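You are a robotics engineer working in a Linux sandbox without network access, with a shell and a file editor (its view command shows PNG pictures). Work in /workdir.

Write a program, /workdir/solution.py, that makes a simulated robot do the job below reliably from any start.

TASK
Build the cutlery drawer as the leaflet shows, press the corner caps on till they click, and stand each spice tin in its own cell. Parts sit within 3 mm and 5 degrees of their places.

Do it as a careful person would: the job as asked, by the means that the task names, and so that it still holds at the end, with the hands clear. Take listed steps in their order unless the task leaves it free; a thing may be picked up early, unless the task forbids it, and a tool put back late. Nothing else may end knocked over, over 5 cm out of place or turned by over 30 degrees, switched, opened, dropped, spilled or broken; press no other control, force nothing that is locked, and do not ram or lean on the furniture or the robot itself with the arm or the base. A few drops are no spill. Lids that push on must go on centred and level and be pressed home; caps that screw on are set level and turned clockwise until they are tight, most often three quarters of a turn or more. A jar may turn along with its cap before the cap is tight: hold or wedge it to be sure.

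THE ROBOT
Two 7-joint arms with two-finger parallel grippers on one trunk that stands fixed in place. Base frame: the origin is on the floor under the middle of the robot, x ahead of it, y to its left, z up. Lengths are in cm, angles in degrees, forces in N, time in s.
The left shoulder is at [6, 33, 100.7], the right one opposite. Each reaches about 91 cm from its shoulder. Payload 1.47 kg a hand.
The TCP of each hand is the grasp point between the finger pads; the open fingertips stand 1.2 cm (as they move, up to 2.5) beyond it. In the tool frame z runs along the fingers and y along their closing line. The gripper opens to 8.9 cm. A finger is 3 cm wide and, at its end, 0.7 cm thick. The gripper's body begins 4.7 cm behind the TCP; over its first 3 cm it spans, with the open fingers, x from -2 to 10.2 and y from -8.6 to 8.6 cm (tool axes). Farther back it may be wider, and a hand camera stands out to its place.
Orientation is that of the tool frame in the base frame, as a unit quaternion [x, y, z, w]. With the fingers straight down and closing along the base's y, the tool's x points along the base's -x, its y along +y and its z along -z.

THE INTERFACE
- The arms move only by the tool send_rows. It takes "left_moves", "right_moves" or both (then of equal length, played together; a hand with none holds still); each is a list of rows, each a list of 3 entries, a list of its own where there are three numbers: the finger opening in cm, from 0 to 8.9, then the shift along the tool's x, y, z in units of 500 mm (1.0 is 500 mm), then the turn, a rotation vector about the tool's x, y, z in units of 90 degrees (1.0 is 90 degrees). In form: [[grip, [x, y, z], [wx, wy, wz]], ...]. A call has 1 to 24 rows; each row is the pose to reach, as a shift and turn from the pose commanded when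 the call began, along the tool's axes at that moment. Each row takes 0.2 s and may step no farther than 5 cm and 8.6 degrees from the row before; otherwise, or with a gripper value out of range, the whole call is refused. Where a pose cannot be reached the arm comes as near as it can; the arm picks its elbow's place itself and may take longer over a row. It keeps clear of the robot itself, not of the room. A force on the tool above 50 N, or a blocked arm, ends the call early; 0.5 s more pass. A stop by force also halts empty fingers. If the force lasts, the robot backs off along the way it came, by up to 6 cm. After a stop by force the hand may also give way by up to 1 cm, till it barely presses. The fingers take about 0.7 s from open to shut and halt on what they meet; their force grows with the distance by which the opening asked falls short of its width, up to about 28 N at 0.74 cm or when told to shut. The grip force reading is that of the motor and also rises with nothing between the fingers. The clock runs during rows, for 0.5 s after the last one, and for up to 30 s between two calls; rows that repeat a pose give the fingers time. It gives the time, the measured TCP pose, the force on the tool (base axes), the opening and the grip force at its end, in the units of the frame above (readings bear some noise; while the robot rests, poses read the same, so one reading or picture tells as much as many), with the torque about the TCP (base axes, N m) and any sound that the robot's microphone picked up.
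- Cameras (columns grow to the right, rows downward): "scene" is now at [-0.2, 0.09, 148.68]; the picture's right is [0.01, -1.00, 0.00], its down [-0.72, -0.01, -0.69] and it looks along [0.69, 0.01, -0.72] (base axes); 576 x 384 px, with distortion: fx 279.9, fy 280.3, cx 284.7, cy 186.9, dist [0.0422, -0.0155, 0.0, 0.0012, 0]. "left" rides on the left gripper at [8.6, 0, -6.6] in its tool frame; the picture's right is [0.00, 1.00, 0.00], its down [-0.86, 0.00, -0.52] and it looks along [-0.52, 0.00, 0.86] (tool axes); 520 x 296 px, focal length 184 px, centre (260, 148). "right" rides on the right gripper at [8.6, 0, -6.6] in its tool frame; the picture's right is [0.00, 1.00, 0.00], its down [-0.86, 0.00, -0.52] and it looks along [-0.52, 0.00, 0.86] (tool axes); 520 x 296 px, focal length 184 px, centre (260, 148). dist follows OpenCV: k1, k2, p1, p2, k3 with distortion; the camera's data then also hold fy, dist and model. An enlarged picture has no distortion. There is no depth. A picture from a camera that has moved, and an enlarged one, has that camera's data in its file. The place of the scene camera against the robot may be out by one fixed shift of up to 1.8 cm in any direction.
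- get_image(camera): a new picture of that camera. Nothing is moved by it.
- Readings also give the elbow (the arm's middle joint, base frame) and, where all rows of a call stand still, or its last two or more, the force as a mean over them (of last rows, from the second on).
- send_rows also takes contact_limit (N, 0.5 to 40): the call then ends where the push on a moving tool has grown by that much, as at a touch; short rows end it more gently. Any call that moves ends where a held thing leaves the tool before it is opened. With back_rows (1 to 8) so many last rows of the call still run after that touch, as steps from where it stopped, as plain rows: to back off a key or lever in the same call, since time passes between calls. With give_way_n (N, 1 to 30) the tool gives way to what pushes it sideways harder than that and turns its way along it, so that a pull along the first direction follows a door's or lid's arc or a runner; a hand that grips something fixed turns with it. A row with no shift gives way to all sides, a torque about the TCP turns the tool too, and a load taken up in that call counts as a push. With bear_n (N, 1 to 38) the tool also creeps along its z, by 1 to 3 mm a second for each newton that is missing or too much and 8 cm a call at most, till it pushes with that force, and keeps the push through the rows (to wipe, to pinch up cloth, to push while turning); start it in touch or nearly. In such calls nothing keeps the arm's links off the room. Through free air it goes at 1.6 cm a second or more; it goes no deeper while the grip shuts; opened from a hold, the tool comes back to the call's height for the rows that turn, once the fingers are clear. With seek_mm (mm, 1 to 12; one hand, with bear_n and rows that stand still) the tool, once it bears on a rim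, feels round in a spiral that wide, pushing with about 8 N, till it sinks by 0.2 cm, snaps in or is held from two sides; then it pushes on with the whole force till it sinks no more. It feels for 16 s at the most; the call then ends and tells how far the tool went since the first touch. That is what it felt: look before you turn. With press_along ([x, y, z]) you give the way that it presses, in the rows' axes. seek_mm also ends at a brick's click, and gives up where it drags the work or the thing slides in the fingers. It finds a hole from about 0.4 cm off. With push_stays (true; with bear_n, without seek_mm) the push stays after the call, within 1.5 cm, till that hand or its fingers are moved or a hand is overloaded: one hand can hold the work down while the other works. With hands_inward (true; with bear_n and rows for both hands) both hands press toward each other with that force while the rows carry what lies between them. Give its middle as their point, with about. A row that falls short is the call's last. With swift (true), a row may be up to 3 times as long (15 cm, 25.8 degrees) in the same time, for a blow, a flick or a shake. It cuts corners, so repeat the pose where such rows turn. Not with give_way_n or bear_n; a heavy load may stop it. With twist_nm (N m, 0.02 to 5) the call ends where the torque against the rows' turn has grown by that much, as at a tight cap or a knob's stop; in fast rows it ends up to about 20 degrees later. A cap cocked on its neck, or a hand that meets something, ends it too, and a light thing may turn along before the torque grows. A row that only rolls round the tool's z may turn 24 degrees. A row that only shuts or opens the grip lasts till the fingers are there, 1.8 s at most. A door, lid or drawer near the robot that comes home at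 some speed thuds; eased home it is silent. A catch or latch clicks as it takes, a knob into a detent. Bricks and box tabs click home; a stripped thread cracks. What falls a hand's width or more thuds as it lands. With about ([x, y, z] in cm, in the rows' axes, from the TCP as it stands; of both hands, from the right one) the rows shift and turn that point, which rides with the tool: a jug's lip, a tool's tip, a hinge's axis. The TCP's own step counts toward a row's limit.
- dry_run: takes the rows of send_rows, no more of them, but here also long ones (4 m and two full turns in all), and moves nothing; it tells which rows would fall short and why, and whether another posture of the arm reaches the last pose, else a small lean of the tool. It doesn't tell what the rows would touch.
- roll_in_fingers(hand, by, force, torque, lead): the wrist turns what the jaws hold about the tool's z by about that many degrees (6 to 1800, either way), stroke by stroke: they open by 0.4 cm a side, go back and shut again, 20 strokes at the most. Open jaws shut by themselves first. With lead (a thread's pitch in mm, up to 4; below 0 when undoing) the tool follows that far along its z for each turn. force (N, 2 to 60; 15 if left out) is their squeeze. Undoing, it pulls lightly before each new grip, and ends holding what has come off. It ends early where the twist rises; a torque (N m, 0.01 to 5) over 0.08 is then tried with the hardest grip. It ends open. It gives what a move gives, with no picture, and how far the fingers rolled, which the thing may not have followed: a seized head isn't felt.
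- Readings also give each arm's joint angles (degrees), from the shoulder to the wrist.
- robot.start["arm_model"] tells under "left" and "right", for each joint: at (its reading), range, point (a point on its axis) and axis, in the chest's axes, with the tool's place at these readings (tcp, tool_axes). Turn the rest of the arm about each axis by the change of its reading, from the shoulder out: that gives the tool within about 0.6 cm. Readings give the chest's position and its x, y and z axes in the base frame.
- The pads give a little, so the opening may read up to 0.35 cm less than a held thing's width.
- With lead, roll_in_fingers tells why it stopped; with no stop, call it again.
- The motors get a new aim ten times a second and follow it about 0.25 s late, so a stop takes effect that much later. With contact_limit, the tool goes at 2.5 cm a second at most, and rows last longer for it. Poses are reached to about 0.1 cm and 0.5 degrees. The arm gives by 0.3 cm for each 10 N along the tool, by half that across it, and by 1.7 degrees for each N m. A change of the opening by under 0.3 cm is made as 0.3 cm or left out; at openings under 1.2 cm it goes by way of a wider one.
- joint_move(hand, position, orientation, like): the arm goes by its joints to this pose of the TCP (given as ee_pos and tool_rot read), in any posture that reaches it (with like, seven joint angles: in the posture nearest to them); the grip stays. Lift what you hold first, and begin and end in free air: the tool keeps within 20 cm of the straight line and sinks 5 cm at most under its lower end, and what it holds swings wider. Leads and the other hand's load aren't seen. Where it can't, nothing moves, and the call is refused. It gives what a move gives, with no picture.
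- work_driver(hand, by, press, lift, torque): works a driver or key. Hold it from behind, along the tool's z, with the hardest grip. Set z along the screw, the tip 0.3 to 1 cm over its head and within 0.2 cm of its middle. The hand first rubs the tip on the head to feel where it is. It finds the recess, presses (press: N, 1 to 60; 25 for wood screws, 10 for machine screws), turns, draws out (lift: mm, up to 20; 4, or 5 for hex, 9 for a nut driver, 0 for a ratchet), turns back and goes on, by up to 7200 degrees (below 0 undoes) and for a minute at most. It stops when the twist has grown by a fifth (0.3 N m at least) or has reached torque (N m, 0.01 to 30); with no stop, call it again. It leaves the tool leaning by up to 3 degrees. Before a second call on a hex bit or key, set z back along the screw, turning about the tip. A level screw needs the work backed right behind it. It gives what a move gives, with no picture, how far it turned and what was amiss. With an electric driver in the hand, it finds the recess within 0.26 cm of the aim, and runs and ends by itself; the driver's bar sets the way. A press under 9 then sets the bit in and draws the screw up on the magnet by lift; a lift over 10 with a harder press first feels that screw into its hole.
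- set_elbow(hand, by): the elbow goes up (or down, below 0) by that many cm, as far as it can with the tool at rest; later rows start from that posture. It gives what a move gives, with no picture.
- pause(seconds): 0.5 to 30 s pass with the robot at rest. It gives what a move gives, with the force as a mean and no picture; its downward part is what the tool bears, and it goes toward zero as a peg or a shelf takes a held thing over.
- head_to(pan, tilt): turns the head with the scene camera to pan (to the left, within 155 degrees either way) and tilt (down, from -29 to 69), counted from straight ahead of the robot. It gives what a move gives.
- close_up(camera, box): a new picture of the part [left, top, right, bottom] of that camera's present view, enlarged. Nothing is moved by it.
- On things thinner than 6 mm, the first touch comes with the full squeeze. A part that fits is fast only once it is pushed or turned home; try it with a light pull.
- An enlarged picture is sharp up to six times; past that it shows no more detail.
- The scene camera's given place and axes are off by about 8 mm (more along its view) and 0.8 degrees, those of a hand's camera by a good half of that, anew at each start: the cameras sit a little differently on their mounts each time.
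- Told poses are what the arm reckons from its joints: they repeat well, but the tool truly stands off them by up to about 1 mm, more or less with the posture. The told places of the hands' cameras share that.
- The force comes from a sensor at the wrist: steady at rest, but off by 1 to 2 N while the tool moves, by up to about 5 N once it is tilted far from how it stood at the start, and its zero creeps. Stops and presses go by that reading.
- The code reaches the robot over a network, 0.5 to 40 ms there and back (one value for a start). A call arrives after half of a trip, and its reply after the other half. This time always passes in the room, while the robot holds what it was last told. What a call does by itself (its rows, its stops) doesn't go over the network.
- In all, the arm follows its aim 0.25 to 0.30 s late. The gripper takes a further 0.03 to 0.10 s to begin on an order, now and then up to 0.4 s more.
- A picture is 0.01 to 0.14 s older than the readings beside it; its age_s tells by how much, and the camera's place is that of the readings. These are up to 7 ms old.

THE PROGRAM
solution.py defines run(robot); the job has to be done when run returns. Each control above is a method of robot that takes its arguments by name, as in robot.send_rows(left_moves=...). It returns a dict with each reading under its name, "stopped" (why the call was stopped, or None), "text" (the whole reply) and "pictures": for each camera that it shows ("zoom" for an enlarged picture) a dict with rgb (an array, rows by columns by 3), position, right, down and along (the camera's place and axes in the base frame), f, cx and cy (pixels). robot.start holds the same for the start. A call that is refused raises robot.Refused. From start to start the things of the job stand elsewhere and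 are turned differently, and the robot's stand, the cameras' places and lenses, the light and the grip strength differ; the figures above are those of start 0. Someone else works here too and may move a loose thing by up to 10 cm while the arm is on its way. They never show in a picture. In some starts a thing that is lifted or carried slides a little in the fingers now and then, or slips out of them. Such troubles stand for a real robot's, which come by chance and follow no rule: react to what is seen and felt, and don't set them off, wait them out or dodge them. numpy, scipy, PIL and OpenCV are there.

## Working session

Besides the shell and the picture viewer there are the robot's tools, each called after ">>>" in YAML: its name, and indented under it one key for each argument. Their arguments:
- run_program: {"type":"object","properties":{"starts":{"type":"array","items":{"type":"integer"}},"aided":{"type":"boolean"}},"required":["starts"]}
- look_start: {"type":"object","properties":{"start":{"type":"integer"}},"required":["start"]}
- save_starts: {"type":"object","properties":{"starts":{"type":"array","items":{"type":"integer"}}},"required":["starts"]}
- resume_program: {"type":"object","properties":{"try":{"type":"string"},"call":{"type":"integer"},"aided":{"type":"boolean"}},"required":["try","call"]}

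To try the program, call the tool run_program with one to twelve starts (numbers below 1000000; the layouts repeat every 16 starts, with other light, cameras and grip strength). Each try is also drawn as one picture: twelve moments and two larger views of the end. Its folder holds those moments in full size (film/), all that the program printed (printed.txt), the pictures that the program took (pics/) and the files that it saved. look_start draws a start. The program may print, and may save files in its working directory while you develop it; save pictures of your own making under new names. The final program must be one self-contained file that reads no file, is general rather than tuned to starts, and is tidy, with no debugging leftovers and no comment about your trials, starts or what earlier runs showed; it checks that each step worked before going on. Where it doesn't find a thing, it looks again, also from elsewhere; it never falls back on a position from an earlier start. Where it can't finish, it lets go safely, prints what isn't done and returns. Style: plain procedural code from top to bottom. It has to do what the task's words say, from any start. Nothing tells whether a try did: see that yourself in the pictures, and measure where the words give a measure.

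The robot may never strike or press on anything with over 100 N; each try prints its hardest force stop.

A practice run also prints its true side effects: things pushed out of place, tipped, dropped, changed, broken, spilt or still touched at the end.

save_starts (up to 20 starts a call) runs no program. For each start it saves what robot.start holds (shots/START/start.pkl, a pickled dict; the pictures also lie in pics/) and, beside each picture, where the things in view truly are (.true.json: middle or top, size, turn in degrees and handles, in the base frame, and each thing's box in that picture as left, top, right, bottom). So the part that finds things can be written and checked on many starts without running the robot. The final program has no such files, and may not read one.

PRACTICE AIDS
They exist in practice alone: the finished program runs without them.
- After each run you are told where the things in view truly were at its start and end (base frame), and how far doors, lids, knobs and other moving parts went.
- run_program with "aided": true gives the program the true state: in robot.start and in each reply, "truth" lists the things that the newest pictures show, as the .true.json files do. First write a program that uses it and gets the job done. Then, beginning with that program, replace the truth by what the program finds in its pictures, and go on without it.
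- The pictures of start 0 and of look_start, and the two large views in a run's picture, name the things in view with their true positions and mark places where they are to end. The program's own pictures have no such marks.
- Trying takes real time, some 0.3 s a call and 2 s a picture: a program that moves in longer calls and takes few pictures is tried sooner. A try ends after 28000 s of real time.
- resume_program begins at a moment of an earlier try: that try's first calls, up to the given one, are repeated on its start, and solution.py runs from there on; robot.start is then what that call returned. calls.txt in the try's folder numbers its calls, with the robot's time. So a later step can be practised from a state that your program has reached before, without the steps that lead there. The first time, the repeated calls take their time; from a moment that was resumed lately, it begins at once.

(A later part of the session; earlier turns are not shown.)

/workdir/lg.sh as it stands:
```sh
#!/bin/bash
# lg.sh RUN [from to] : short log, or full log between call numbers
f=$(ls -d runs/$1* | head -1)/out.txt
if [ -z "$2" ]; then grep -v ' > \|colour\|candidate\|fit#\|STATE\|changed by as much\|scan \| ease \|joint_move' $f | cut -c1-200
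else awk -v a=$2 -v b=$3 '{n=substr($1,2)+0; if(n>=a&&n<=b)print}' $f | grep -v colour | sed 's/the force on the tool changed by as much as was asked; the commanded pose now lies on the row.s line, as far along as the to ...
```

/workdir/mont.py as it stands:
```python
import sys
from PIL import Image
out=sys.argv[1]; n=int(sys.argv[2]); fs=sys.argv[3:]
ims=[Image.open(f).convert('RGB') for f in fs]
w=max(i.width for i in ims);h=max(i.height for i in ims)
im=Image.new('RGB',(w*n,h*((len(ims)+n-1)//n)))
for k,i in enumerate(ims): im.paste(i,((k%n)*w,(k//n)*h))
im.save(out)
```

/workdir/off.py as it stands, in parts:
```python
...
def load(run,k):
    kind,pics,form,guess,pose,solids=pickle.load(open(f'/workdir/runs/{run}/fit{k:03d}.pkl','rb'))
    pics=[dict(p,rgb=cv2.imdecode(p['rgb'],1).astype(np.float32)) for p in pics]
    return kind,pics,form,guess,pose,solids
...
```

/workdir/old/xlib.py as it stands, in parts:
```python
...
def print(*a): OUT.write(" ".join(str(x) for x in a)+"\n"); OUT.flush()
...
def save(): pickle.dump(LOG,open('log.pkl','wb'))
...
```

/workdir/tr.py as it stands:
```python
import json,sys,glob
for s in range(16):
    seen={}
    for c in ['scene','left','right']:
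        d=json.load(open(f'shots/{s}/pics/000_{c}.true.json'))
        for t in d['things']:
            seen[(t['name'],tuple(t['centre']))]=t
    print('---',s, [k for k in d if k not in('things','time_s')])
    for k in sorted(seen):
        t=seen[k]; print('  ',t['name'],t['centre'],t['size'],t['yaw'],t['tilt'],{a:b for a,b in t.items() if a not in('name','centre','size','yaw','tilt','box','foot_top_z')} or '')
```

```bash
cd /workdir && ./lg.sh 022_start7 | sed -n 1,40p | cut -c1-190; ./lg.sh 022_start7 192 197;  ./lg.sh 022_start7 233 243 | cut -c1-200
```

```text
[6 16s] floor 0.79 (68.34 -2.61 74.69 y1.7 lean0.5) 1.00
[16 30s] calibrate left [ 0.19 -0.2   0.59 -0.28 -0.5   0.24 68.3  -2.48 74.01  1.46] 0.10 5
[29 51s] calibrate right [ 0.09 -0.18 -0.65 -0.33  0.24 -1.68 68.47 -2.44 73.98  3.57] 0.15 6
[117 117s] plan post (65.65 38.72 74.00 y-26.4) 6.43 left [-0.   -0.34  5.85] [63.62 20.   -0.  ] [-80.5  20.    0. ] False
[124 127s] picked post 2.6 27.6
[128 136s] hold post slide 0.01 0.99 [-0.    0.   -0.01  0.04 -0.01  0.01]
[132 142s] set_down 0.01 [ 0.  -0.1  0.5]
[134 145s] plan post (63.72 -2.80 75.60 y-170.5) 0.30 right [ 0.42 -0.    5.89] [ 9.5 25.  -0. ] [ 9.5 25.  -0. ] True
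[142 160s] picked post 2.6 27.9
[145 165s] hold post slide 0.01 0.96 [ 0.01  0.01 -0.01  0.07 -0.06  0.2 ]
[149 167s] lined up [-0.04  0.06 -0.    0.13 -0.05  0.16]
[157 184s] set_down 0.04 [-0.2 -1.   0.6]
[161 188s] locate back right post [ 0.03  0.01 -0.01  0.04  0.02  1.4 ] 1.00
[168 195s] plan post (75.69 37.53 74.01 y9.6) 7.48 left [-0.34  0.    5.85] [ 9.64 20.   -0.  ] [ 9.49 20.    0.  ] False
[175 205s] picked post 2.6 27.9
[178 211s] hold post slide 0.00 0.92 [ 0.    0.    0.   -0.01 -0.05 -0.01]
[181 216s] set_down 0.00 [0.2 0.4 0.3]
[183 219s] plan post (63.57 -3.13 75.58 y9.5) 1.35 right [-0.34  0.    5.85] [ 9.49 20.    0.  ] [99.49 20.    0.  ] True
[191 233s] picked post 2.6 27.8
[194 240s] hold post slide 0.03 0.95 [-0.   -0.01  0.02 -0.07  0.19  0.23]
[196 240s] SETBACK front right post the drawer is not where it was
[203 258s] set_down -0.01 [-0.3 -0.7  0.5]
[215 277s] plan post (52.68 34.54 74.00 y15.2) 7.96 right [-0.77  0.    5.75] [15.19 50.   -0.  ] [100.05  50.    -0.  ] True
[224 293s] picked post 2.6 27.8
[228 300s] hold post slide 0.06 0.89 [ 0.04 -0.02  0.06 -0.12 -0.36  0.08]
[230 300s] SETBACK front right post the drawer is not where it was
[234 308s]    ! send_rows ['right hand out of reach, approached as far as the arm can: row 13 (row 13: joint 7 at its end (1 is at the shoulder); short by 4.0 cm and 6.0 degrees)']
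[236 310s]    ! send_rows ['right hand out of reach, approached as far as the arm can: row 2 (row 2: joint 7 at its end (1 is at the shoulder); short by 3.5 cm and 0.0 degrees)']
[237 311s]    ! send_rows ['right hand out of reach, approached as far as the arm can: row 1 (row 1: joint 7 at its end (1 is at the shoulder); short by 1.4 cm and 0.0 degrees)']
[237 311s] SETBACK front right post the right arm does not reach its goal
[239 313s]    ! send_rows ['right hand out of reach, approached as far as the arm can: row 2 (row 2: joint 7 at its end (1 is at the shoulder); short by 1.0 cm and 0.0 degrees)']
[243 319s]    ! send_rows ['stops so far: 1, the hardest at 72 N', 'stopped in row 5 (right hand): the force on the tool passed its limit at 72 N (the readings are from after the stop); the 
[243 319s] SETBACK front right post the right arm was stopped: stopped in row 5 (right hand): the force on the tool passed its limit at 72 N (the readings are from after the stop); the comma
[244 320s]    ! send_rows ['stops so far: 1, the hardest at 72 N']
[245 323s]    ! send_rows ['stops so far: 1, the hardest at 72 N']
[246 324s]    ! send_rows ['stops so far: 1, the hardest at 72 N']
[247 325s]    ! send_rows ['right hand out of reach, approached as far as the arm can: row 1 (row 1: joint 7 at its end (1 is at the shoulder); short by 0.6 cm and 0.0 degrees)', 'stops so f
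[248 327s]    ! send_rows ['stops so far: 1, the hardest at 72 N']
[249 328s]    ! send_rows ['right hand out of reach, approached as far as the arm can: row 2 (row 2: joint 7 at its end (1 is at the shoulder); short by 3.5 cm and 0.0 degrees)', 'stops so f
[250 328s]    ! send_rows ['right hand out of reach, approached as far as the arm can: row 1 (row 1: joint 7 at its end (1 is at the shoulder); short by 1.5 cm and 0.0 degrees)', 'stops so f
[192 235s] > right 4 [63.42 -3.15 84.45] [10.91 20.05 0.29] e [0.02 0.05 0.05] [-0.23 0.05 0.29] 2.60 [-0.3, -0.5, -0.6] [0.06, -0.06, 0.03] [ -8 39 43 100 -51 39 51]
[193 240s] > right 23 [ 55.52 -24.54 86.28] [99.41 20.17 -0.11] e [ 0.02 0.06 -0.02] [-0.08 0.13 -0.11] 2.60 [-0.4, -0.5, -0.3] [0.05, -0.06, -0.02] [-66 55 82 115 -40 60 -68]
[194 240s] fit#58 held post (55.49 -24.27 80.38 y99.9 lean0.5) d [-0. -0.01 0.02 -0.07 0.19 0.23] 0.95 []
[194 240s] hold post slide 0.03 0.95 [-0. -0.01 0.02 -0.07 0.19 0.23]
[196 240s] fit#59 drawer (64.03 -3.04 73.97 y10.7) d [-0.53 0.02 -0.01 0. 0. 1.17] 0.65 []
[196 240s] SETBACK front right post the drawer is not where it was
[197 242s] > left 1 [60. 46.04 98.94] [-0.25 15.06 0.15] e [ 0. 0.04 -0.06] [-0.25 0.06 0.15] 3.51 [-0.1, 0.3, 0.1] [-0.06, -0.01, -0.03] [-88 26 83 110 -30 54 6]
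[233 304s] > left 2 [59.99 45.99 99.01] [-0.1 15.06 -0.1 ] e [-0.01 -0.01 0.01] [-0.1 0.06 -0.1 ] 8.87 [-0.2, 0.4, 0.3] [-0.08, 0.01, -0.04] [-31 6 17 111 3 49 -16]
[234 308s] ! send_rows ['right hand out of reach, approached as far as the arm can: row 13 (row 13: joint 7 at its end (1 is at the shoulder); short by 4.0 cm and 6.0 degrees)']
[234 308s] > right 19 [52.61 24.1 96.55] [31.08 50.56 0.21] e [ 0.61 -10.3 0.05] [14.64 0.31 -0.08] 2.60 [0.0, -1.0, -0.4] [0.07, 0.01, 0.11] [ 82 76 -98 53 -93 -54 175]
[235 310s] > right 6 [52.86 24.55 86.86] [30.55 50.51 0.21] e [ 0.86 -9.85 0.06] [14.12 0.26 -0.08] 2.60 [-0.3, -0.6, -0.5] [0.05, -0.03, 0.04] [ 87 82 -91 64 -87 -45 168]
[236 310s] ! send_rows ['right hand out of reach, approached as far as the arm can: row 2 (row 2: joint 7 at its end (1 is at the shoulder); short by 3.5 cm and 0.0 degrees)']
[236 310s] > right 4 [52.17 26.15 86.88] [30.98 50.49 0.41] e [ 0.77 -15.15 0.08] [14.54 0.23 0.12] 2.60 [-0.3, -0.6, -0.5] [0.04, -0.03, 0.05] [ 85 83 -92 57 -90 -45 175]
[237 311s] ! send_rows ['right hand out of reach, approached as far as the arm can: row 1 (row 1: joint 7 at its end (1 is at the shoulder); short by 1.4 cm and 0.0 degrees)']
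[237 311s] > right 4 [52.16 26.16 86.89] [30.83 50.5 0.48] e [ 0.86 -20.94 0.19] [14.39 0.25 0.19] 2.60 [-0.2, -0.6, -0.4] [0.03, -0.02, 0.06] [ 85 83 -92 57 -90 -45 175]
[237 311s] SETBACK front right post the right arm does not reach its goal
[238 312s] > left 1 [59.99 46. 99.01] [-0.1 15.06 -0.1 ] e [-0.01 0. 0.01] [-0.1 0.06 -0.1 ] 8.87 [-0.1, 0.2, 0.2] [-0.03, 0.01, -0.03] [-31 6 17 111 3 49 -16]
[239 313s] ! send_rows ['right hand out of reach, approached as far as the arm can: row 2 (row 2: joint 7 at its end (1 is at the shoulder); short by 1.0 cm and 0.0 degrees)']
[239 313s] > right 8 [52.07 26.18 88.01] [31.08 50.56 0.21] e [ 0.77 -20.92 -8.49] [14.64 0.31 -0.08] 2.60 [-0.2, -1.0, -0.5] [0.08, -0.02, 0.09] [ 84 82 -93 56 -91 -46 176]
[240 314s] > left 2 [59.99 46. 99.01] [-0.1 15.06 -0.1 ] e [-0.01 0. 0.01] [-0.1 0.06 -0.1 ] 8.87 [-0.1, 0.1, 0.2] [-0.03, 0.02, -0.02] [-31 6 17 111 3 49 -16]
[241 316s] > right 8 [55.98 14.11 87.99] [30.92 50.34 0.47] e [ 3.98 -20.29 -8.51] [14.48 0.09 0.18] 2.60 [0.0, -0.7, -0.6] [0.05, -0.01, 0.07] [ 91 76 -88 96 -67 -48 130]
[242 318s] > right 6 [55.9 14.49 79.65] [30.93 50.85 0.33] e [ 3.9 -19.91 -7.15] [14.49 0.59 0.04] 2.60 [-0.9, -0.9, 12.2] [-0.05, 0.03, 0.12] [ 91 85 -83 98 -53 -46 123]
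[243 319s] ! send_rows ['stops so far: 1, the hardest at 72 N', 'stopped in row 5 (right hand): the force on the tool passed its limit at 72 N (the readings are from after the stop); the commanded pos
[243 319s] > right 6 [54.27 17.33 80.06] [27.64 48.49 -3.37] e [0. 0. 0.] [0. 0. 0.] 2.60 [-2.9, -8.1, 3.0] [0.15, -0.08, 0.09] [ 92 78 -79 85 -84 -34 152]
[243 319s] SETBACK front right post the right arm was stopped: stopped in row 5 (right hand): the force on the tool passed its limit at 72 N (the readings are from after the stop); the commanded pose 
```

```bash
cd /workdir && ./lg.sh 022_start9 28 50 | cut -c1-190; python3 -c "
import pickle,numpy as np
np.set_printoptions(suppress=True,precision=2)
s=pickle.load(open('shots/0/start.pkl','rb'))
for h in ('left','right'):
  m=s['arm_model'][h]
  print({k:np.array(v).round(2).tolist() for k,v in m.items()})
"; cat off.py st.py; nproc
```

```text
[28 50s] > left 2 [60.01 45.97 99.03] [ 0.22 15.17 0.09] e [ 0.01 -0.03 0.03] [0.22 0.17 0.09] 1.49 [0.0, 0.1, 0.7] [-0.01, 0.03, -0.01] [-85 18 76 111 -19 50 -1]
[29 54s] > right 15 [ 60.05 -46. 98.93] [ 0.34 15.06 0.07] e [ 0.05 0. -0.07] [0.34 0.06 0.07] 1.49 [0.2, -0.4, -0.3] [0.09, 0.05, 0.02] [-84 18 76 111 -19 51 -1]
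[30 57s] > left 15 [55.69 13.46 83.69] [ 0.46 -0. 0. ] e [-0.01 -0.04 -0.01] [-0.03 0. 0. ] 3.00 [0.2, 0.1, 0.8] [-0.01, 0.04, 0.0] [-28 35 56 110 -36 55 46]
[31 61s] > right 14 [ 56. -16.5 83.69] [0.46 0.12 0.23] e [ 0. 0. -0.01] [-0.03 0.12 0.23] 2.97 [-0.1, -0.4, 0.3] [0.06, -0.01, 0.0] [-33 34 57 112 -36 54 42]
[32 61s] fit#1 drawer (68.36 -1.35 74.02 y0.5) d [ 0. 0. 0. 0. 0. -0.] 0.00 []
[32 61s] SETBACK drawing the floor near the drawer is not where it was
[33 63s] > left 7 [55.69 13.5 91.51] [ 0.46 -0. 0. ] e [-0.01 0. 0.01] [-0.03 0. 0. ] 3.00 [0.2, 0.2, 0.6] [-0.02, 0.03, 0.0] [-33 28 63 106 -28 64 41]
[34 64s] > right 7 [ 56.05 -16.53 91.47] [0.57 0.23 0.23] e [ 0.05 -0.03 -0.03] [0.08 0.23 0.23] 2.97 [0.0, -0.3, 0.1] [0.03, 0.0, 0.0] [-38 27 65 108 -28 63 37]
[35 67s] > right 9 [ 60.09 -46.07 98.89] [-0.02 14.93 0.12] e [ 0.09 -0.07 -0.11] [-0.02 -0.07 0.12] 2.97 [0.8, -0.3, 0.2] [0.07, 0.14, 0.02] [-84 19 76 111 -20 51 -1]
[36 69s] > left 10 [63.45 -1.44 95.91] [ 0.61 30.85 -0.05] e [ 0.05 -0.04 0.01] [ 0.11 -0.15 -0.05] 8.83 [-0.2, 0.5, 0.9] [-0.06, 0.04, -0.04] [ -4 32 49 94 -58 50 70]
[37 69s] fit#2 drawer (68.66 -1.62 73.91 y1.6) d [ 0.3 -0.27 0. -0. -0. 1.13] 0.29 []
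[37 69s] fit#3 drawer (62.50 0.93 73.93 y0.7) d [ 0.14 -0.12 0.01 0. -0. 0.23] 0.98 []
[37 69s] STATE saved drawing the floor near
[38 73s] > left 13 [59.94 46.02 99.02] [-0.25 15.17 0.15] e [-0.06 0.02 0.02] [-0.25 0.17 0.15] 8.83 [0.0, 0.1, 0.5] [-0.01, 0.01, -0.01] [-79 13 68 111 -11 49 -7]
[39 74s] > right 2 [ 60.06 -46.02 98.88] [ 0. 14.93 0. ] e [ 0.06 -0.02 -0.12] [ 0. -0.07 0. ] 2.97 [0.5, -0.4, 0.1] [0.07, 0.1, 0.02] [-84 18 76 111 -20 51 -1]
[40 77s] > left 15 [49.72 15.76 83.6 ] [0.8 0.23 0.11] e [-0.08 -0.04 0. ] [0.08 0.23 0.11] 2.97 [0.1, 0.1, 0.9] [-0.01, 0.02, 0.01] [-37 22 61 126 -27 46 42]
[41 81s] > right 15 [ 50.2 -14.18 83.52] [ 0.57 -0.11 0.12] e [ 0. 0.02 -0.08] [-0.15 -0.11 0.12] 2.97 [-0.1, -0.5, -0.1] [0.07, -0.02, 0.0] [-35 25 61 123 -30 48 44]
[42 81s] fit#4 drawer (62.48 0.77 74.02 y0.7) d [-0.02 -0.15 0. -0. -0. -0.04] 0.96 []
[43 84s] > left 5 [49.81 15.64 78.7 ] [0.92 0.23 0.11] e [0.01 0.04 0. ] [0.23 0.23 0.11] 2.97 [0.2, 0.2, 0.6] [-0.02, 0.03, 0.0] [-30 28 52 126 -35 41 47]
[44 87s] > right 5 [ 50.21 -14.37 78.67] [0.57 0. 0.11] e [ 0.01 0.03 -0.03] [-0.11 0. 0.11] 2.97 [0.2, -0.5, 0.3] [0.07, 0.03, 0.0] [-29 30 53 124 -37 42 48]
[45 88s] > left 2 [49.82 15.62 78.71] [0.92 0.23 0.11] e [0.02 0.02 0.01] [0.23 0.23 0.11] 0.81 [0.2, -0.3, 0.5] [-0.09, -0.01, 0.02] [-30 28 52 126 -35 41 47]
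[46 89s] > right 2 [ 50.19 -14.37 78.66] [0.57 0. 0.11] e [-0.01 0.03 -0.04] [-0.11 0. 0.11] 0.81 [0.2, 0.0, 0.2] [0.04, -0.04, 0.04] [-29 30 53 124 -37 42 48]
[47 94s] > left 20 [48.1 13.48 78.72] [ 8.61 0.55 -0.39] e [ 0.3 -0.16 -0. ] [-0.36 0.55 -0.39] 0.81 [9.3, -4.1, 0.5] [-0.15, -0.19, -0.07] [-28 26 53 129 -34 39 58]
[47 94s] > right 20 [ 52.15 -16.22 78.64] [ 8.6 -0.82 -0.17] e [-0.32 -0.23 -0.08] [-0.36 -0.82 -0.17] 0.81 [-10.4, -5.4, 3.9] [-0.04, 0.29, -0.14] [-31 34 54 121 -39 46 38]
[48 96s] > left 2 [48.09 13.38 78.75] [ 8.49 0.66 -0.39] e [ 0.29 -0.26 0.03] [-0.47 0.66 -0.39] 2.97 [0.1, 0.3, 0.5] [-0.04, 0.02, -0.01] [-28 26 53 129 -34 39 58]
[49 98s] > left 4 [47.75 13.68 91.48] [ 8.95 -0.01 -0.11] e [-0.05 0.08 -0.02] [-0.02 -0.01 -0.11] 2.97 [0.3, 0.6, 0.3] [-0.07, 0.04, 0.0] [-48 6 74 124 -6 54 39]
[50 99s] > right 2 [ 52.44 -16.32 78.63] [ 8.6 -0.25 -0.21] e [-0.03 -0.33 -0.09] [-0.36 -0.25 -0.21] 2.97 [0.1, -0.6, 0.2] [0.08, 0.01, -0.01] [-31 34 53 120 -39 45 38]
import pickle,glob,sys
exec(open('/workdir/src/a_shapes.py').read()+open('/workdir/src/b_vision.py').read())
np.set_printoptions(suppress=True, precision=3, linewidth=250)
def load(run,k):
    kind,pics,form,guess,pose,solids=pickle.load(open(f'/workdir/runs/{run}/fit{k:03d}.pkl','rb'))
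    pics=[dict(p,rgb=cv2.imdecode(p['rgb'],1).astype(np.float32)) for p in pics]
    return kind,pics,form,guess,pose,solids
def overlay(p,pose,edges,solids,z=1):
    im=np.ascontiguousarray(p['rgb'].astype(np.uint8)[...,::-1]);P=moved(pose,edges[:,:3])
    im=cv2.resize(im,None,fx=z,fy=z,interpolation=cv2.INTER_CUBIC)
    for u,v in (project(p,P[in_sight(p,P,solids)])+.5)*z-.5: cv2.circle(im,(int(round(u)),int(round(v))),1,(255,0,255),-1)
    return im
import pickle,glob,sys
exec(''.join(open(f).read() for f in sorted(glob.glob('/workdir/src/[a-g]_*.py'))))
np.set_printoptions(suppress=True, precision=2, linewidth=250)
def dbg(*a): print(*a)
def dbg_fit(*a): pass
def show(T): return "(%.2f %.2f %.2f y%.1f)"%(*T[:3,3],yaw_of(T))
def load_state(run,n):
    old=pickle.load(open(f'/workdir/runs/{run}/state{n}.pkl','rb'))
    state.update(old); state['reading']={'arm_model':old['arm_model'],'chest position':old.get('chest',[0,0,100.7])}
2Traceback (most recent call last):
  File "<string>", line 7, in <module>
    print({k:np.array(v).round(2).tolist() for k,v in m.items()})
             ~~~~~~~~~~~~~~~~~^^^
numpy._core._exceptions._UFuncOutputCastingError: Cannot cast ufunc 'multiply' output from dtype('float64') to dtype('bool') with casting rule 'same_kind'
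```

```bash
cd /workdir && python3 -c "
import pickle,numpy as np
s=pickle.load(open('shots/0/start.pkl','rb'))
for h in ('left','right'):
  print(s['arm_model'][h])
"; python3 tr.py 2>/dev/null | cut -c1-230 | head -60; ls runs/022_start7/pics | head -50 | tr '\n' ' '
```

```text
{'at': [121.27, -33.64, -91.76, 103.67, -34.5, 77.53, -142.57], 'range': [[-175.0, 175.0], [-116.0, 118.0], [-175.0, 175.0], [-3.0, 181.0], [-175.0, 175.0], [-95.0, 178.0], [-175.0, 175.0]], 'point': [[6.0, 33.0, 0.0], [6.0, 33.0, 0.0], [14.43, 46.87, 24.39], [18.98, 44.26, 24.3], [49.28, 26.55, 23.24], [49.28, 26.55, 23.24], [55.33, 21.9, 13.56]], 'axis': [[0.0, 0.0, -1.0], [0.8547, -0.5191, 0.0], [-0.2876, -0.4735, -0.8325], [0.4058, 0.7271, -0.5538], [-0.775, 0.5949, 0.2132], [0.6088, 0.7933, -0.0004], [-0.0019, 0.002, 1.0]], 'slides': [False, False, False, False, False, False, False], 'tcp': [55.36, 21.87, -1.42], 'tool_axes': [[-1.0, 0.0013, -0.0019], [0.0013, 1.0, -0.002], [0.0019, -0.002, -1.0]]}
{'at': [55.94, -10.76, -26.17, 112.54, -4.84, 77.24, -148.74], 'range': [[-175.0, 175.0], [-116.0, 118.0], [-175.0, 175.0], [-3.0, 181.0], [-175.0, 175.0], [-95.0, 178.0], [-175.0, 175.0]], 'point': [[6.0, -33.0, 0.0], [6.0, -33.0, 0.0], [2.94, -37.53, 28.79], [7.45, -34.99, 29.66], [37.81, -17.34, 29.6], [37.81, -17.34, 29.6], [44.3, -13.4, 19.89]], 'axis': [[0.0, 0.0, 1.0], [-0.8284, 0.5601, 0.0], [-0.1045, -0.1546, 0.9824], [-0.5008, 0.8616, 0.0823], [0.8337, 0.5057, -0.2218], [-0.5186, 0.855, 0.0001], [-0.0008, -0.0004, -1.0]], 'slides': [False, False, False, False, False, False, False], 'tcp': [44.28, -13.41, 4.91], 'tool_axes': [[-1.0, 0.0004, 0.0008], [0.0004, 1.0, -0.0004], [-0.0008, -0.0004, -1.0]]}
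--- 0 []
   basil tin [82.8, -45.6, 78.0] [4.4, 4.4, 8.0] -87.0 0 
   corner post [59.1, 36.0, 77.4] [2.6, 2.6, 6.9] -67.0 0 
   corner post [63.7, 38.9, 77.4] [2.6, 2.6, 6.9] -88.0 0 
   corner post [70.5, 38.6, 77.4] [2.6, 2.6, 6.9] -84.0 0 
   corner post [90.9, 38.1, 77.4] [2.6, 2.6, 6.9] -55.0 0 
   drawer floor [68.7, -1.2, 76.5] [33.0, 28.0, 5.0] -91.0 0 
   long drawer wall [69.5, 20.2, 77.4] [28.5, 0.8, 6.0] 0.0 0 
   long drawer wall [69.5, 24.2, 77.4] [28.5, 0.8, 6.0] 0.0 0 
   oak cross rail [69.5, -22.2, 77.4] [30.8, 0.8, 6.0] 0.0 0 
   oak divider [69.5, -34.2, 77.4] [25.8, 0.8, 6.0] 0.0 0 
   oak divider [69.5, -30.2, 77.4] [25.8, 0.8, 6.0] 0.0 0 
   oak divider [69.5, -26.2, 77.4] [25.8, 0.8, 6.0] 0.0 0 
   paprika tin [74.3, -44.8, 78.0] [4.4, 4.4, 8.0] -82.0 0 
   short drawer wall [69.5, 28.2, 77.4] [23.5, 0.8, 6.0] 0.0 0 
   short drawer wall [69.5, 32.2, 77.4] [23.5, 0.8, 6.0] 0.0 0 
   turmeric tin [63.7, -47.9, 78.0] [4.4, 4.4, 8.0] -92.0 0 
--- 1 []
   basil tin [87.1, -31.1, 78.0] [4.4, 4.4, 8.0] -79.0 0 
   corner post [52.4, 39.1, 77.4] [2.6, 2.6, 6.9] -96.0 0 
   corner post [53.0, 32.1, 77.4] [2.6, 2.6, 6.9] -124.0 0 
   corner post [63.3, 37.8, 77.4] [2.6, 2.6, 6.9] -122.0 0 
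   corner post [69.6, 38.6, 77.4] [2.6, 2.6, 6.9] -68.0 0 
   drawer floor [69.3, -1.0, 76.5] [33.0, 28.0, 5.0] -80.0 0 
   long drawer wall [69.5, 20.2, 77.4] [28.5, 0.8, 6.0] 0.0 0 
   long drawer wall [69.5, 24.2, 77.4] [28.5, 0.8, 6.0] 0.0 0 
   oak cross rail [69.5, -22.2, 77.4] [30.8, 0.8, 6.0] 0.0 0 
   oak divider [69.5, -30.2, 77.4] [25.8, 0.8, 6.0] 0.0 0 
   oak divider [69.5, -26.2, 77.4] [25.8, 0.8, 6.0] 0.0 0 
   oak divider [69.7, -34.2, 77.4] [25.8, 0.8, 6.0] -1.0 0 
   paprika tin [74.5, -46.9, 78.0] [4.4, 4.4, 8.0] -68.0 0 
   short drawer wall [69.5, 28.2, 77.4] [23.5, 0.8, 6.0] 0.0 0 
   short drawer wall [70.1, 32.2, 77.4] [23.5, 0.8, 6.0] -1.0 0 
   turmeric tin [57.6, -41.7, 78.0] [4.4, 4.4, 8.0] -65.0 0 
--- 2 []
   basil tin [88.3, -36.1, 78.0] [4.4, 4.4, 8.0] -73.0 0 
   corner post [54.9, 36.2, 77.4] [2.6, 2.6, 6.9] -82.0 0 
   corner post [61.9, 36.8, 77.4] [2.6, 2.6, 6.9] -87.0 0 
   corner post [74.8, 37.2, 77.4] [2.6, 2.6, 6.9] -84.0 0 
   corner post [80.3, 36.8, 77.4] [2.6, 2.6, 6.9] -111.0 0 
   drawer floor [68.3, -1.5, 76.5] [33.0, 28.0, 5.0] -90.0 0 
   long drawer wall [69.5, 20.2, 77.4] [28.5, 0.8, 6.0] 0.0 0 
   long drawer wall [69.5, 24.2, 77.4] [28.5, 0.8, 6.0] 0.0 0 
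   oak cross rail [69.5, -22.2, 77.4] [30.8, 0.8, 6.0] 0.0 0 
   oak divider [69.5, -34.2, 77.4] [25.8, 0.8, 6.0] 0.0 0 
   oak divider [69.5, -30.2, 77.4] [25.8, 0.8, 6.0] 0.0 0 
   oak divider [69.5, -26.2, 77.4] [25.8, 0.8, 6.0] 0.0 0 
   paprika tin [75.2, -41.3, 78.0] [4.4, 4.4, 8.0] -94.0 0 
   short drawer wall [69.5, 28.2, 77.4] [23.5, 0.8, 6.0] 0.0 0 
   short drawer wall [69.5, 32.2, 77.4] [23.5, 0.8, 6.0] 0.0 0 
   turmeric tin [56.5, -44.5, 78.0] [4.4, 4.4, 8.0] -106.0 0 
--- 3 []
   basil tin [78.5, -40.3, 78.0] [4.4, 4.4, 8.0] -109.0 0 
   corner post [53.5, 31.8, 77.4] [2.6, 2.6, 6.9] -58.0 0 
   corner post [65.6, 38.0, 77.4] [2.6, 2.6, 6.9] -78.0 0 
   corner post [76.9, 36.6, 77.4] [2.6, 2.6, 6.9] -112.0 0 
   corner post [84.7, 38.4, 77.4] [2.6, 2.6, 6.9] -114.0 0 
   drawer floor [65.8, -1.4, 76.5] [33.0, 28.0, 5.0] -87.0 0 
   long drawer wall [69.5, 20.2, 77.4] [28.5, 0.8, 6.0] 0.0 0 
   long drawer wall [69.5, 24.2, 77.4] [28.5, 0.8, 6.0] 0.0 0 
000_left.json 000_left.png 000_right.json 000_right.png 000_scene.json 000_scene.png 008_left.json 008_left.png 010_left.json 010_left.png 013_left.json 013_left.png 015_left.json 015_left.png 018_left.json 018_left.png 020_left.json 020_left.png 024_right.json 024_right.png 027_right.json 027_right.png 029_right.json 029_right.png 032_right.json 032_right.png 034_right.json 034_right.png 037_right.json 037_right.png 043_right.json 043_right.png 059_right.json 059_right.png 062_right.json 062_right.png 063_zoom.json 063_zoom.png 064_zoom.json 064_zoom.png 065_zoom.json 065_zoom.png 066_zoom.json 066_zoom.png 067_zoom.json 067_zoom.png 068_zoom.json 068_zoom.png 070_right.json 070_right.png 
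```

```bash
cd /workdir && python3 mont.py m1.png 4 runs/022_start{0,2,5,6,7,8,9,10}/leaflet.png runs/019_start{1,4}/leaflet.png && python3 -c "
from PIL import Image
im=Image.open('m1.png');print(im.size); im.resize((im.width*2//3,im.height*2//3)).save('m1.png')"
```

```text
(2304, 1152)
```

View /workdir/m1.png

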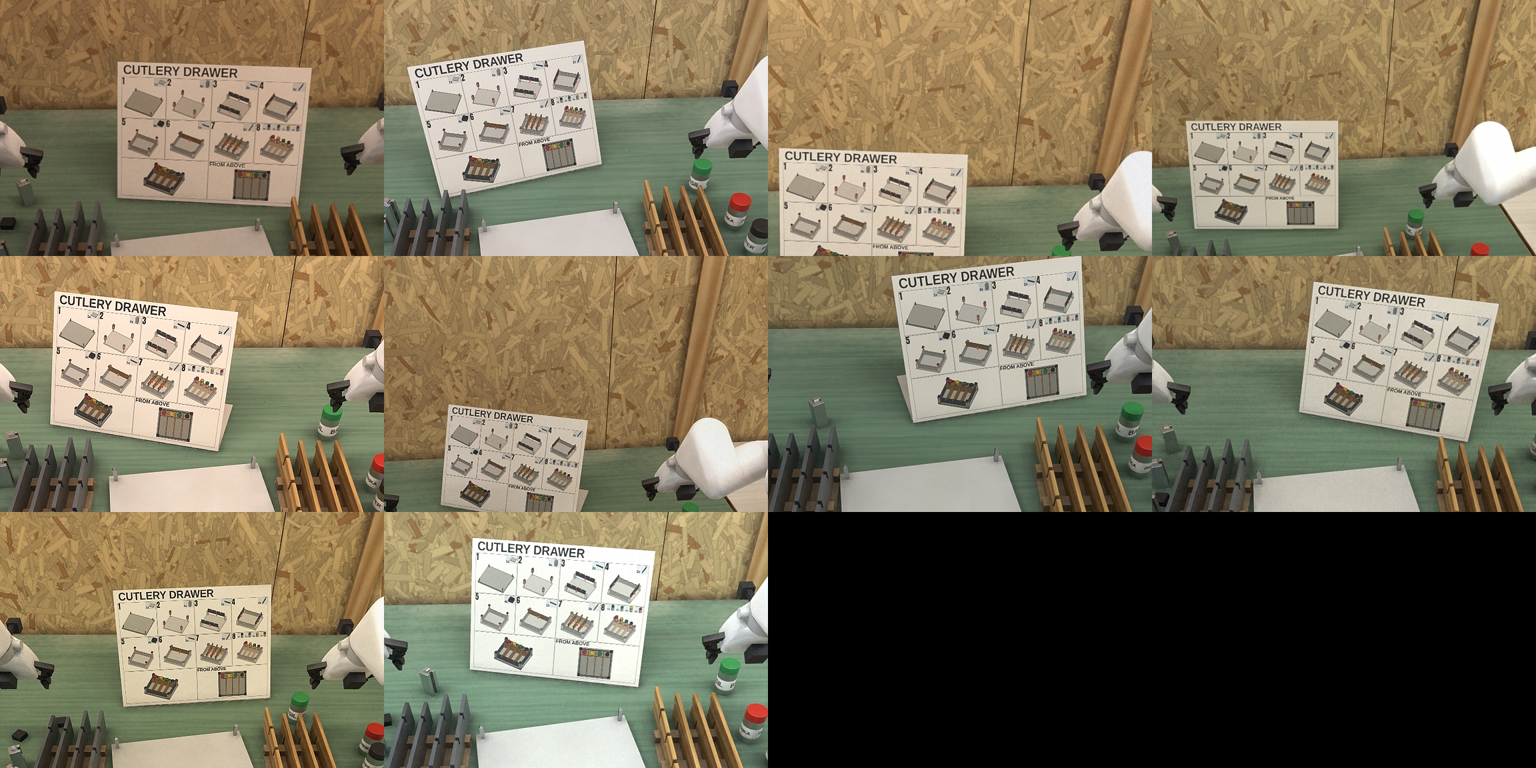

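```bash
cd /workdir
python3 -c "
from PIL import Image
im=Image.open('m1.png')
c=[(251,185),(560,155),(1300,213),(175,424),(1069,383),(1424,413),(234,688),(624,667)]
out=Image.new('RGB',(8*180,150))
for i,(x,y) in enumerate(c): out.paste(im.crop((x-24,y-20,x+24,y+20)).resize((180,150),Image.BICUBIC),(i*180,0))
p='runs/022_start7/pics/'
import glob
fs=[f for f in sorted(glob.glob(p+'*.png')) if 'zoom' not in f and 50<int(f.split('/')[-1][:3])<135]
print(fs)
W=Image.new('RGB',(1560,150+296*2)); W.paste(out,(0,0))
for i,f in enumerate([fs[0],fs[1],fs[2],fs[5],fs[6],fs[7]]): W.paste(Image.open(f),(i%3*520,150+i//3*296))
W.save('m2.png')
"
```

```text
['runs/022_start7/pics/059_right.png', 'runs/022_start7/pics/062_right.png', 'runs/022_start7/pics/070_right.png', 'runs/022_start7/pics/078_right.png', 'runs/022_start7/pics/083_right.png', 'runs/022_start7/pics/090_right.png', 'runs/022_start7/pics/095_left.png', 'runs/022_start7/pics/103_left.png', 'runs/022_start7/pics/110_left.png', 'runs/022_start7/pics/116_left.png', 'runs/022_start7/pics/123_left.png', 'runs/022_start7/pics/131_left.png']
```

View /workdir/m2.png

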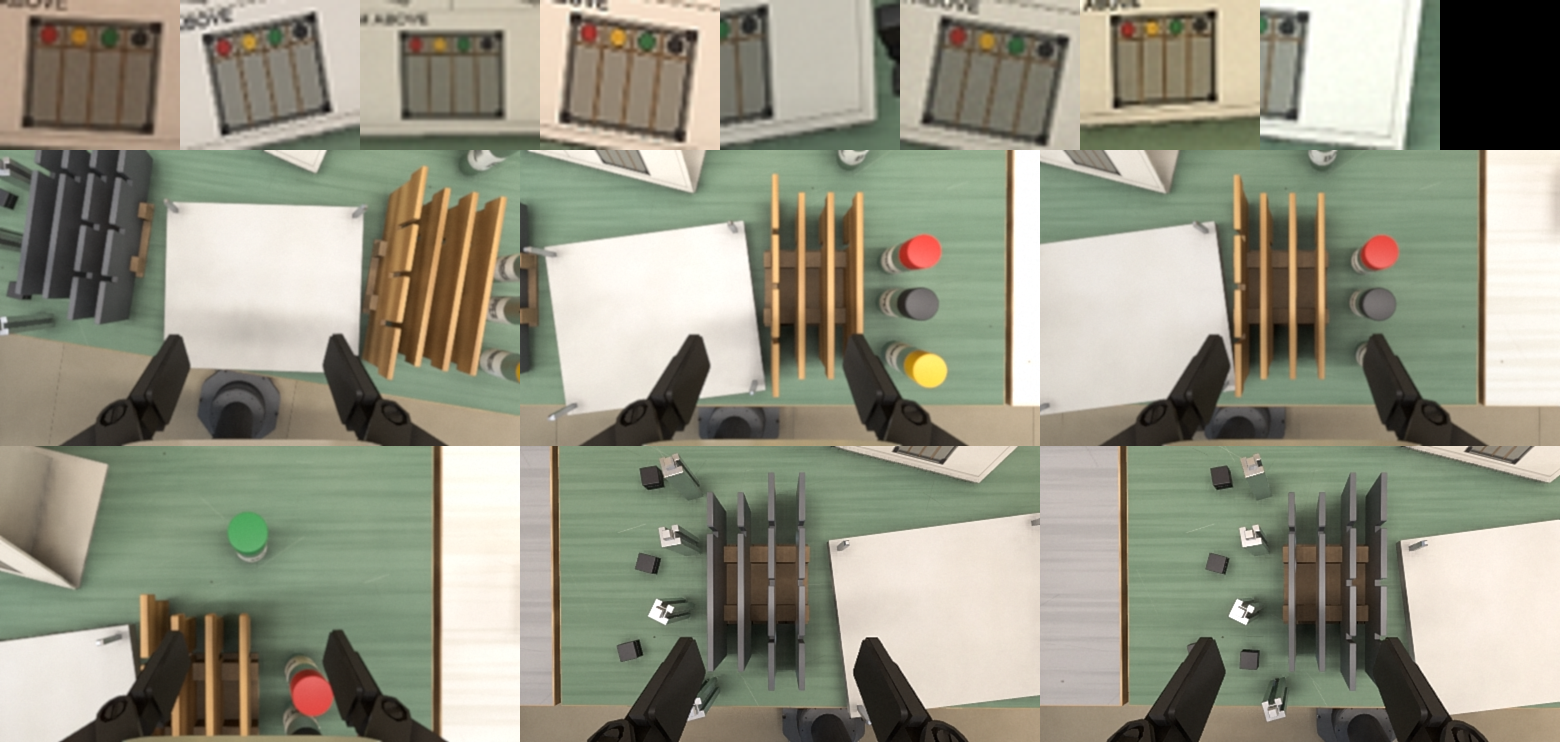

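```bash
cd /workdir
./lg.sh 022_start5 249 262 | grep 'fit#\|SETB\|scan' | cut -c1-250; grep -h 'fit#' runs/022_start7/out.txt | sed -n '59p;60p;70,72p'; python3 mont.py m1.png 1 runs/022_start7/fit059.jpg $(grep -B1 'SETBACK back wall' runs/022_start5/out.txt | grep -o 'fit#[0-9]*' | head -1 | awk -F# '{printf "runs/022_start5/fit%03d.jpg",$2}')
```

```text
[252 306s] fit#82 long wall (69.56 19.95 74.44 y-0.3 lean0.5) d [-0.01 -0.08 0. 0.43 -0. -0.72] 0.61 [0.83 0.99]
[252 306s] SETBACK back wall the long wall is not where it was
[256 311s] fit#83 drawer (65.10 -0.71 74.02 y9.1) d [-0.06 0.07 -0.02 -0. 0. 0.12] 1.00 []
[260 314s] fit#84 long wall (69.52 23.99 74.44 y0.4 lean0.5) d [ 0.04 -0.04 -0. -0.52 -0. -0.06] 1.00 [1. 1.]
[262 314s] fit#85 long wall (69.56 19.66 74.44 y0.5 lean0.3) d [-0.01 0.03 -0. 0.32 -0. -0.02] 0.97 [1. 1.]
[262 314s] scan 69.57 20.03 [('long wall', '(69.52 23.99 74.44 y0.4 lean0.5)'), ('long wall', '(69.56 19.66 74.44 y0.5 lean0.3)')]
[196 240s]    fit#59 drawer (64.03 -3.04 73.97 y10.7) d [-0.53  0.02 -0.01  0.    0.    1.17] 0.65 []
[208 265s]    fit#60 drawer (64.86 -2.64 73.99 y10.1) d [ 0.36  0.28  0.01 -0.   -0.    0.56] 1.00 []
```

View /workdir/m1.png

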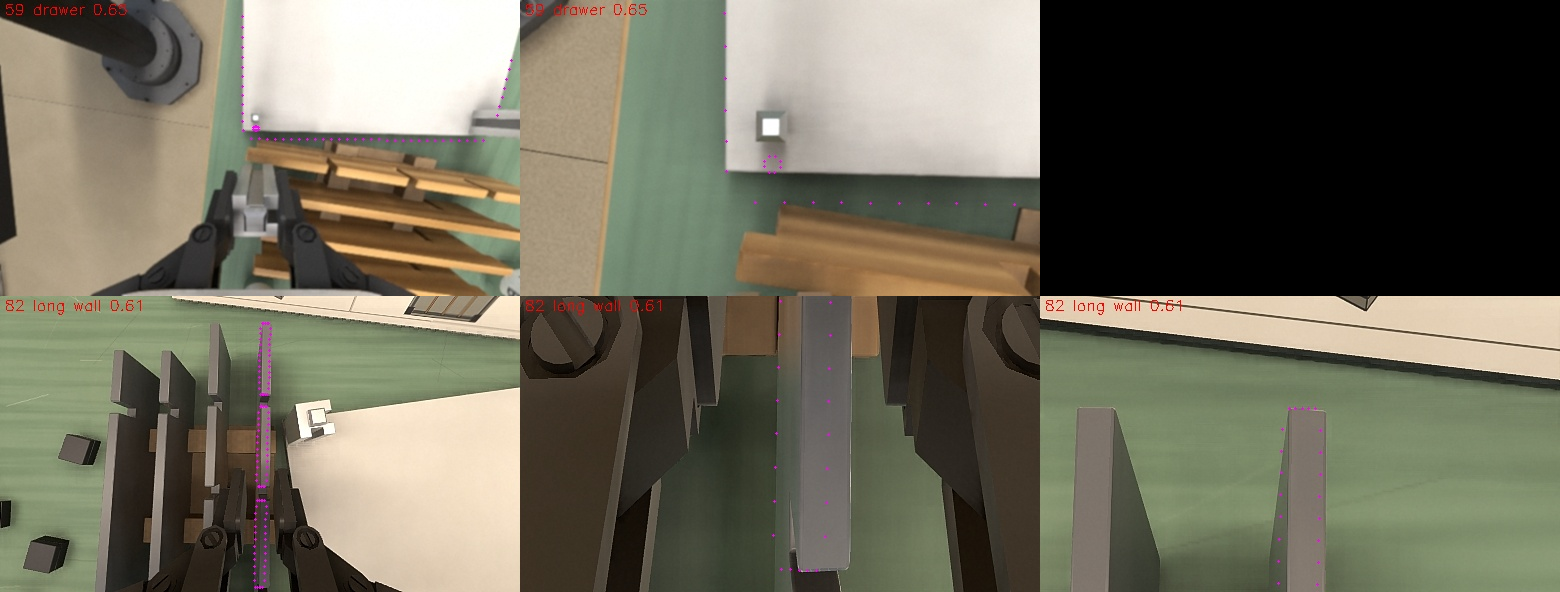

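```bash
cd /workdir && grep -h 'calibrate' runs/022_start{0,2,5,6,7,8,9,10}/out.txt runs/019_start{1,4}/out.txt runs/010*/out.txt | cut -c1-120; grep -h 'scan' runs/022_start5/out.txt | cut -c1-330 | head -8; cat runs/022_start7/pics/024_right.json | head -c 600
```

```text
[16 30s] calibrate left [-0.57 -0.01 -0.31 -0.27 -0.46  0.92 68.87 -1.25 74.13 -1.72] 0.17 5
[27 49s] calibrate right [ 0.01 -0.02 -0.79  0.27 -0.11  0.45 68.67 -1.25 73.99 -1.22] 0.08 5
[16 30s] calibrate left [ 0.17 -0.16 -0.3   0.18  0.13 -0.49 68.26 -1.51 74.06  0.61] 0.07 5
[29 50s] calibrate right [ 0.19  0.17  0.56 -0.29  0.23 -0.29 68.31 -1.48 73.97  0.45] 0.08 6
[16 30s] calibrate left [ 0.01 -0.13 -0.09 -0.09  0.07 -0.65 69.4  -0.7  74.04  3.08] 0.10 5
[27 49s] calibrate right [ 0.6  -0.03 -1.14  0.33 -0.4  -0.16 69.52 -0.46 74.05  2.75] 0.08 5
[16 30s] calibrate left [ 0.25  0.25 -0.28 -0.68 -0.39  0.04 68.15 -0.99 73.95  1.1 ] 0.17 5
[29 51s] calibrate right [-0.01  0.31  0.13 -0.24 -0.27  0.67 68.18 -1.19 74.01  1.22] 0.06 6
[16 30s] calibrate left [ 0.19 -0.2   0.59 -0.28 -0.5   0.24 68.3  -2.48 74.01  1.46] 0.10 5
[29 51s] calibrate right [ 0.09 -0.18 -0.65 -0.33  0.24 -1.68 68.47 -2.44 73.98  3.57] 0.15 6
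[16 32s] calibrate left [ 0.04 -0.23 -0.41  0.13 -0.4   0.29 68.01 -0.98 74.   -3.29] 0.06 5
[29 54s] calibrate right [ 0.   -0.23  0.46 -0.39  0.07 -0.09 68.09 -0.87 73.91 -3.  ] 0.09 6
[16 30s] calibrate left [ 0.47  0.48 -0.29  0.21  0.19  0.14 68.54 -1.38 73.91  0.51] 0.11 5
[27 49s] calibrate right [-0.21 -0.1  -0.88  0.05  0.24  0.15 68.36 -1.35 74.02  0.49] 0.09 5
[18 33s] calibrate left [-0.48  0.19 -0.64  0.01 -0.39 -0.57 64.98  0.2  73.98 -0.79] 0.09 6
[31 55s] calibrate right [ 0.22 -0.34 -1.    0.3   0.61 -0.05 64.98  0.15 73.95 -0.83] 0.10 6
[16 30s] calibrate left [-0.24  0.5   0.16  0.02  0.06  0.06 69.24 -0.99 73.93  9.52] 0.08 5
[27 49s] calibrate right [-0.28  0.03  0.5   0.14  0.41  0.43 69.24 -0.99 74.03  9.42] 0.05 5
[18 34s] calibrate left [-0.03  0.41 -1.17  0.14 -0.19  0.3  66.3  -0.73 73.99  5.99] 0.08 6
[31 55s] calibrate right [-0.16 -0.25 -0.25  0.13  0.47  0.06 66.36 -0.8  73.99  5.56] 0.09 6
[18 32s] calibrate left [ 0.5   0.22 -1.13 -0.08  0.14  0.08 65.78 -1.5  73.96  3.68] 0.09 6
[31 54s] calibrate right [-0.27  0.07  0.05 -0.3   0.01  0.11 65.83 -1.37 74.03  3.75] 0.11 6
[51 88s] scan 68 -23 [('divider', '(69.59 -26.21 74.45 y0.1)'), ('rail', '(69.58 -22.22 74.45 y0.2)')]
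[59 90s] scan 68 -31 [('divider', '(69.57 -26.24 74.45 y0.2)'), ('divider', '(69.59 -30.22 74.45 y0.2)'), ('divider', '(69.60 -34.20 74.45 y0.2)')]
[63 93s] scan 57 -38 [('turmeric', '(53.81 -43.55 74.04 y2.6)'), ('pepper', '(64.60 -44.51 74.04 y-2.3)')]
[68 96s] scan 70 -42 [('paprika', '(74.53 -44.60 74.04 y-3.5)'), ('pepper', '(64.70 -44.55 74.04 y4.0)')]
[71 99s] scan 85 -36 [('basil', '(89.87 -33.67 74.04 y3.4)')]
[79 102s] scan 68 23 [('short wall', '(69.55 28.00 74.44 y0.5 lean0.4)'), ('long wall', '(69.57 20.03 74.44 y0.5)'), ('long wall', '(69.53 24.00 74.44 y0.5)')]
[85 104s] scan 68 31 [('short wall', '(69.57 28.04 74.44 y0.5)'), ('short wall', '(69.59 32.02 74.44 y0.6)')]
[93 106s] scan 57 38 [('post', '(60.65 37.75 74.04 y-6.8)'), ('post', '(53.62 35.47 74.03 y15.2)'), ('post', '(65.85 37.58 74.04 y-23.8)'), ('cap', '(61.95 42.67 74.05 y80.1)'), ('cap', '(65.75 49.35 74.05 y4.9)'), ('cap', '(55.90 44.76 74.04 y82.0)')]
{"position": [71.37, -4.35, 103.21], "right": [-0.4198, -0.9076, 0.0017], "down": [-0.8957, 0.4145, 0.1609], "along": [-0.1467, 0.0661, -0.987], "f": 183.8, "cx": 260.0, "cy": 148.0, "age_s": 0.052}
```

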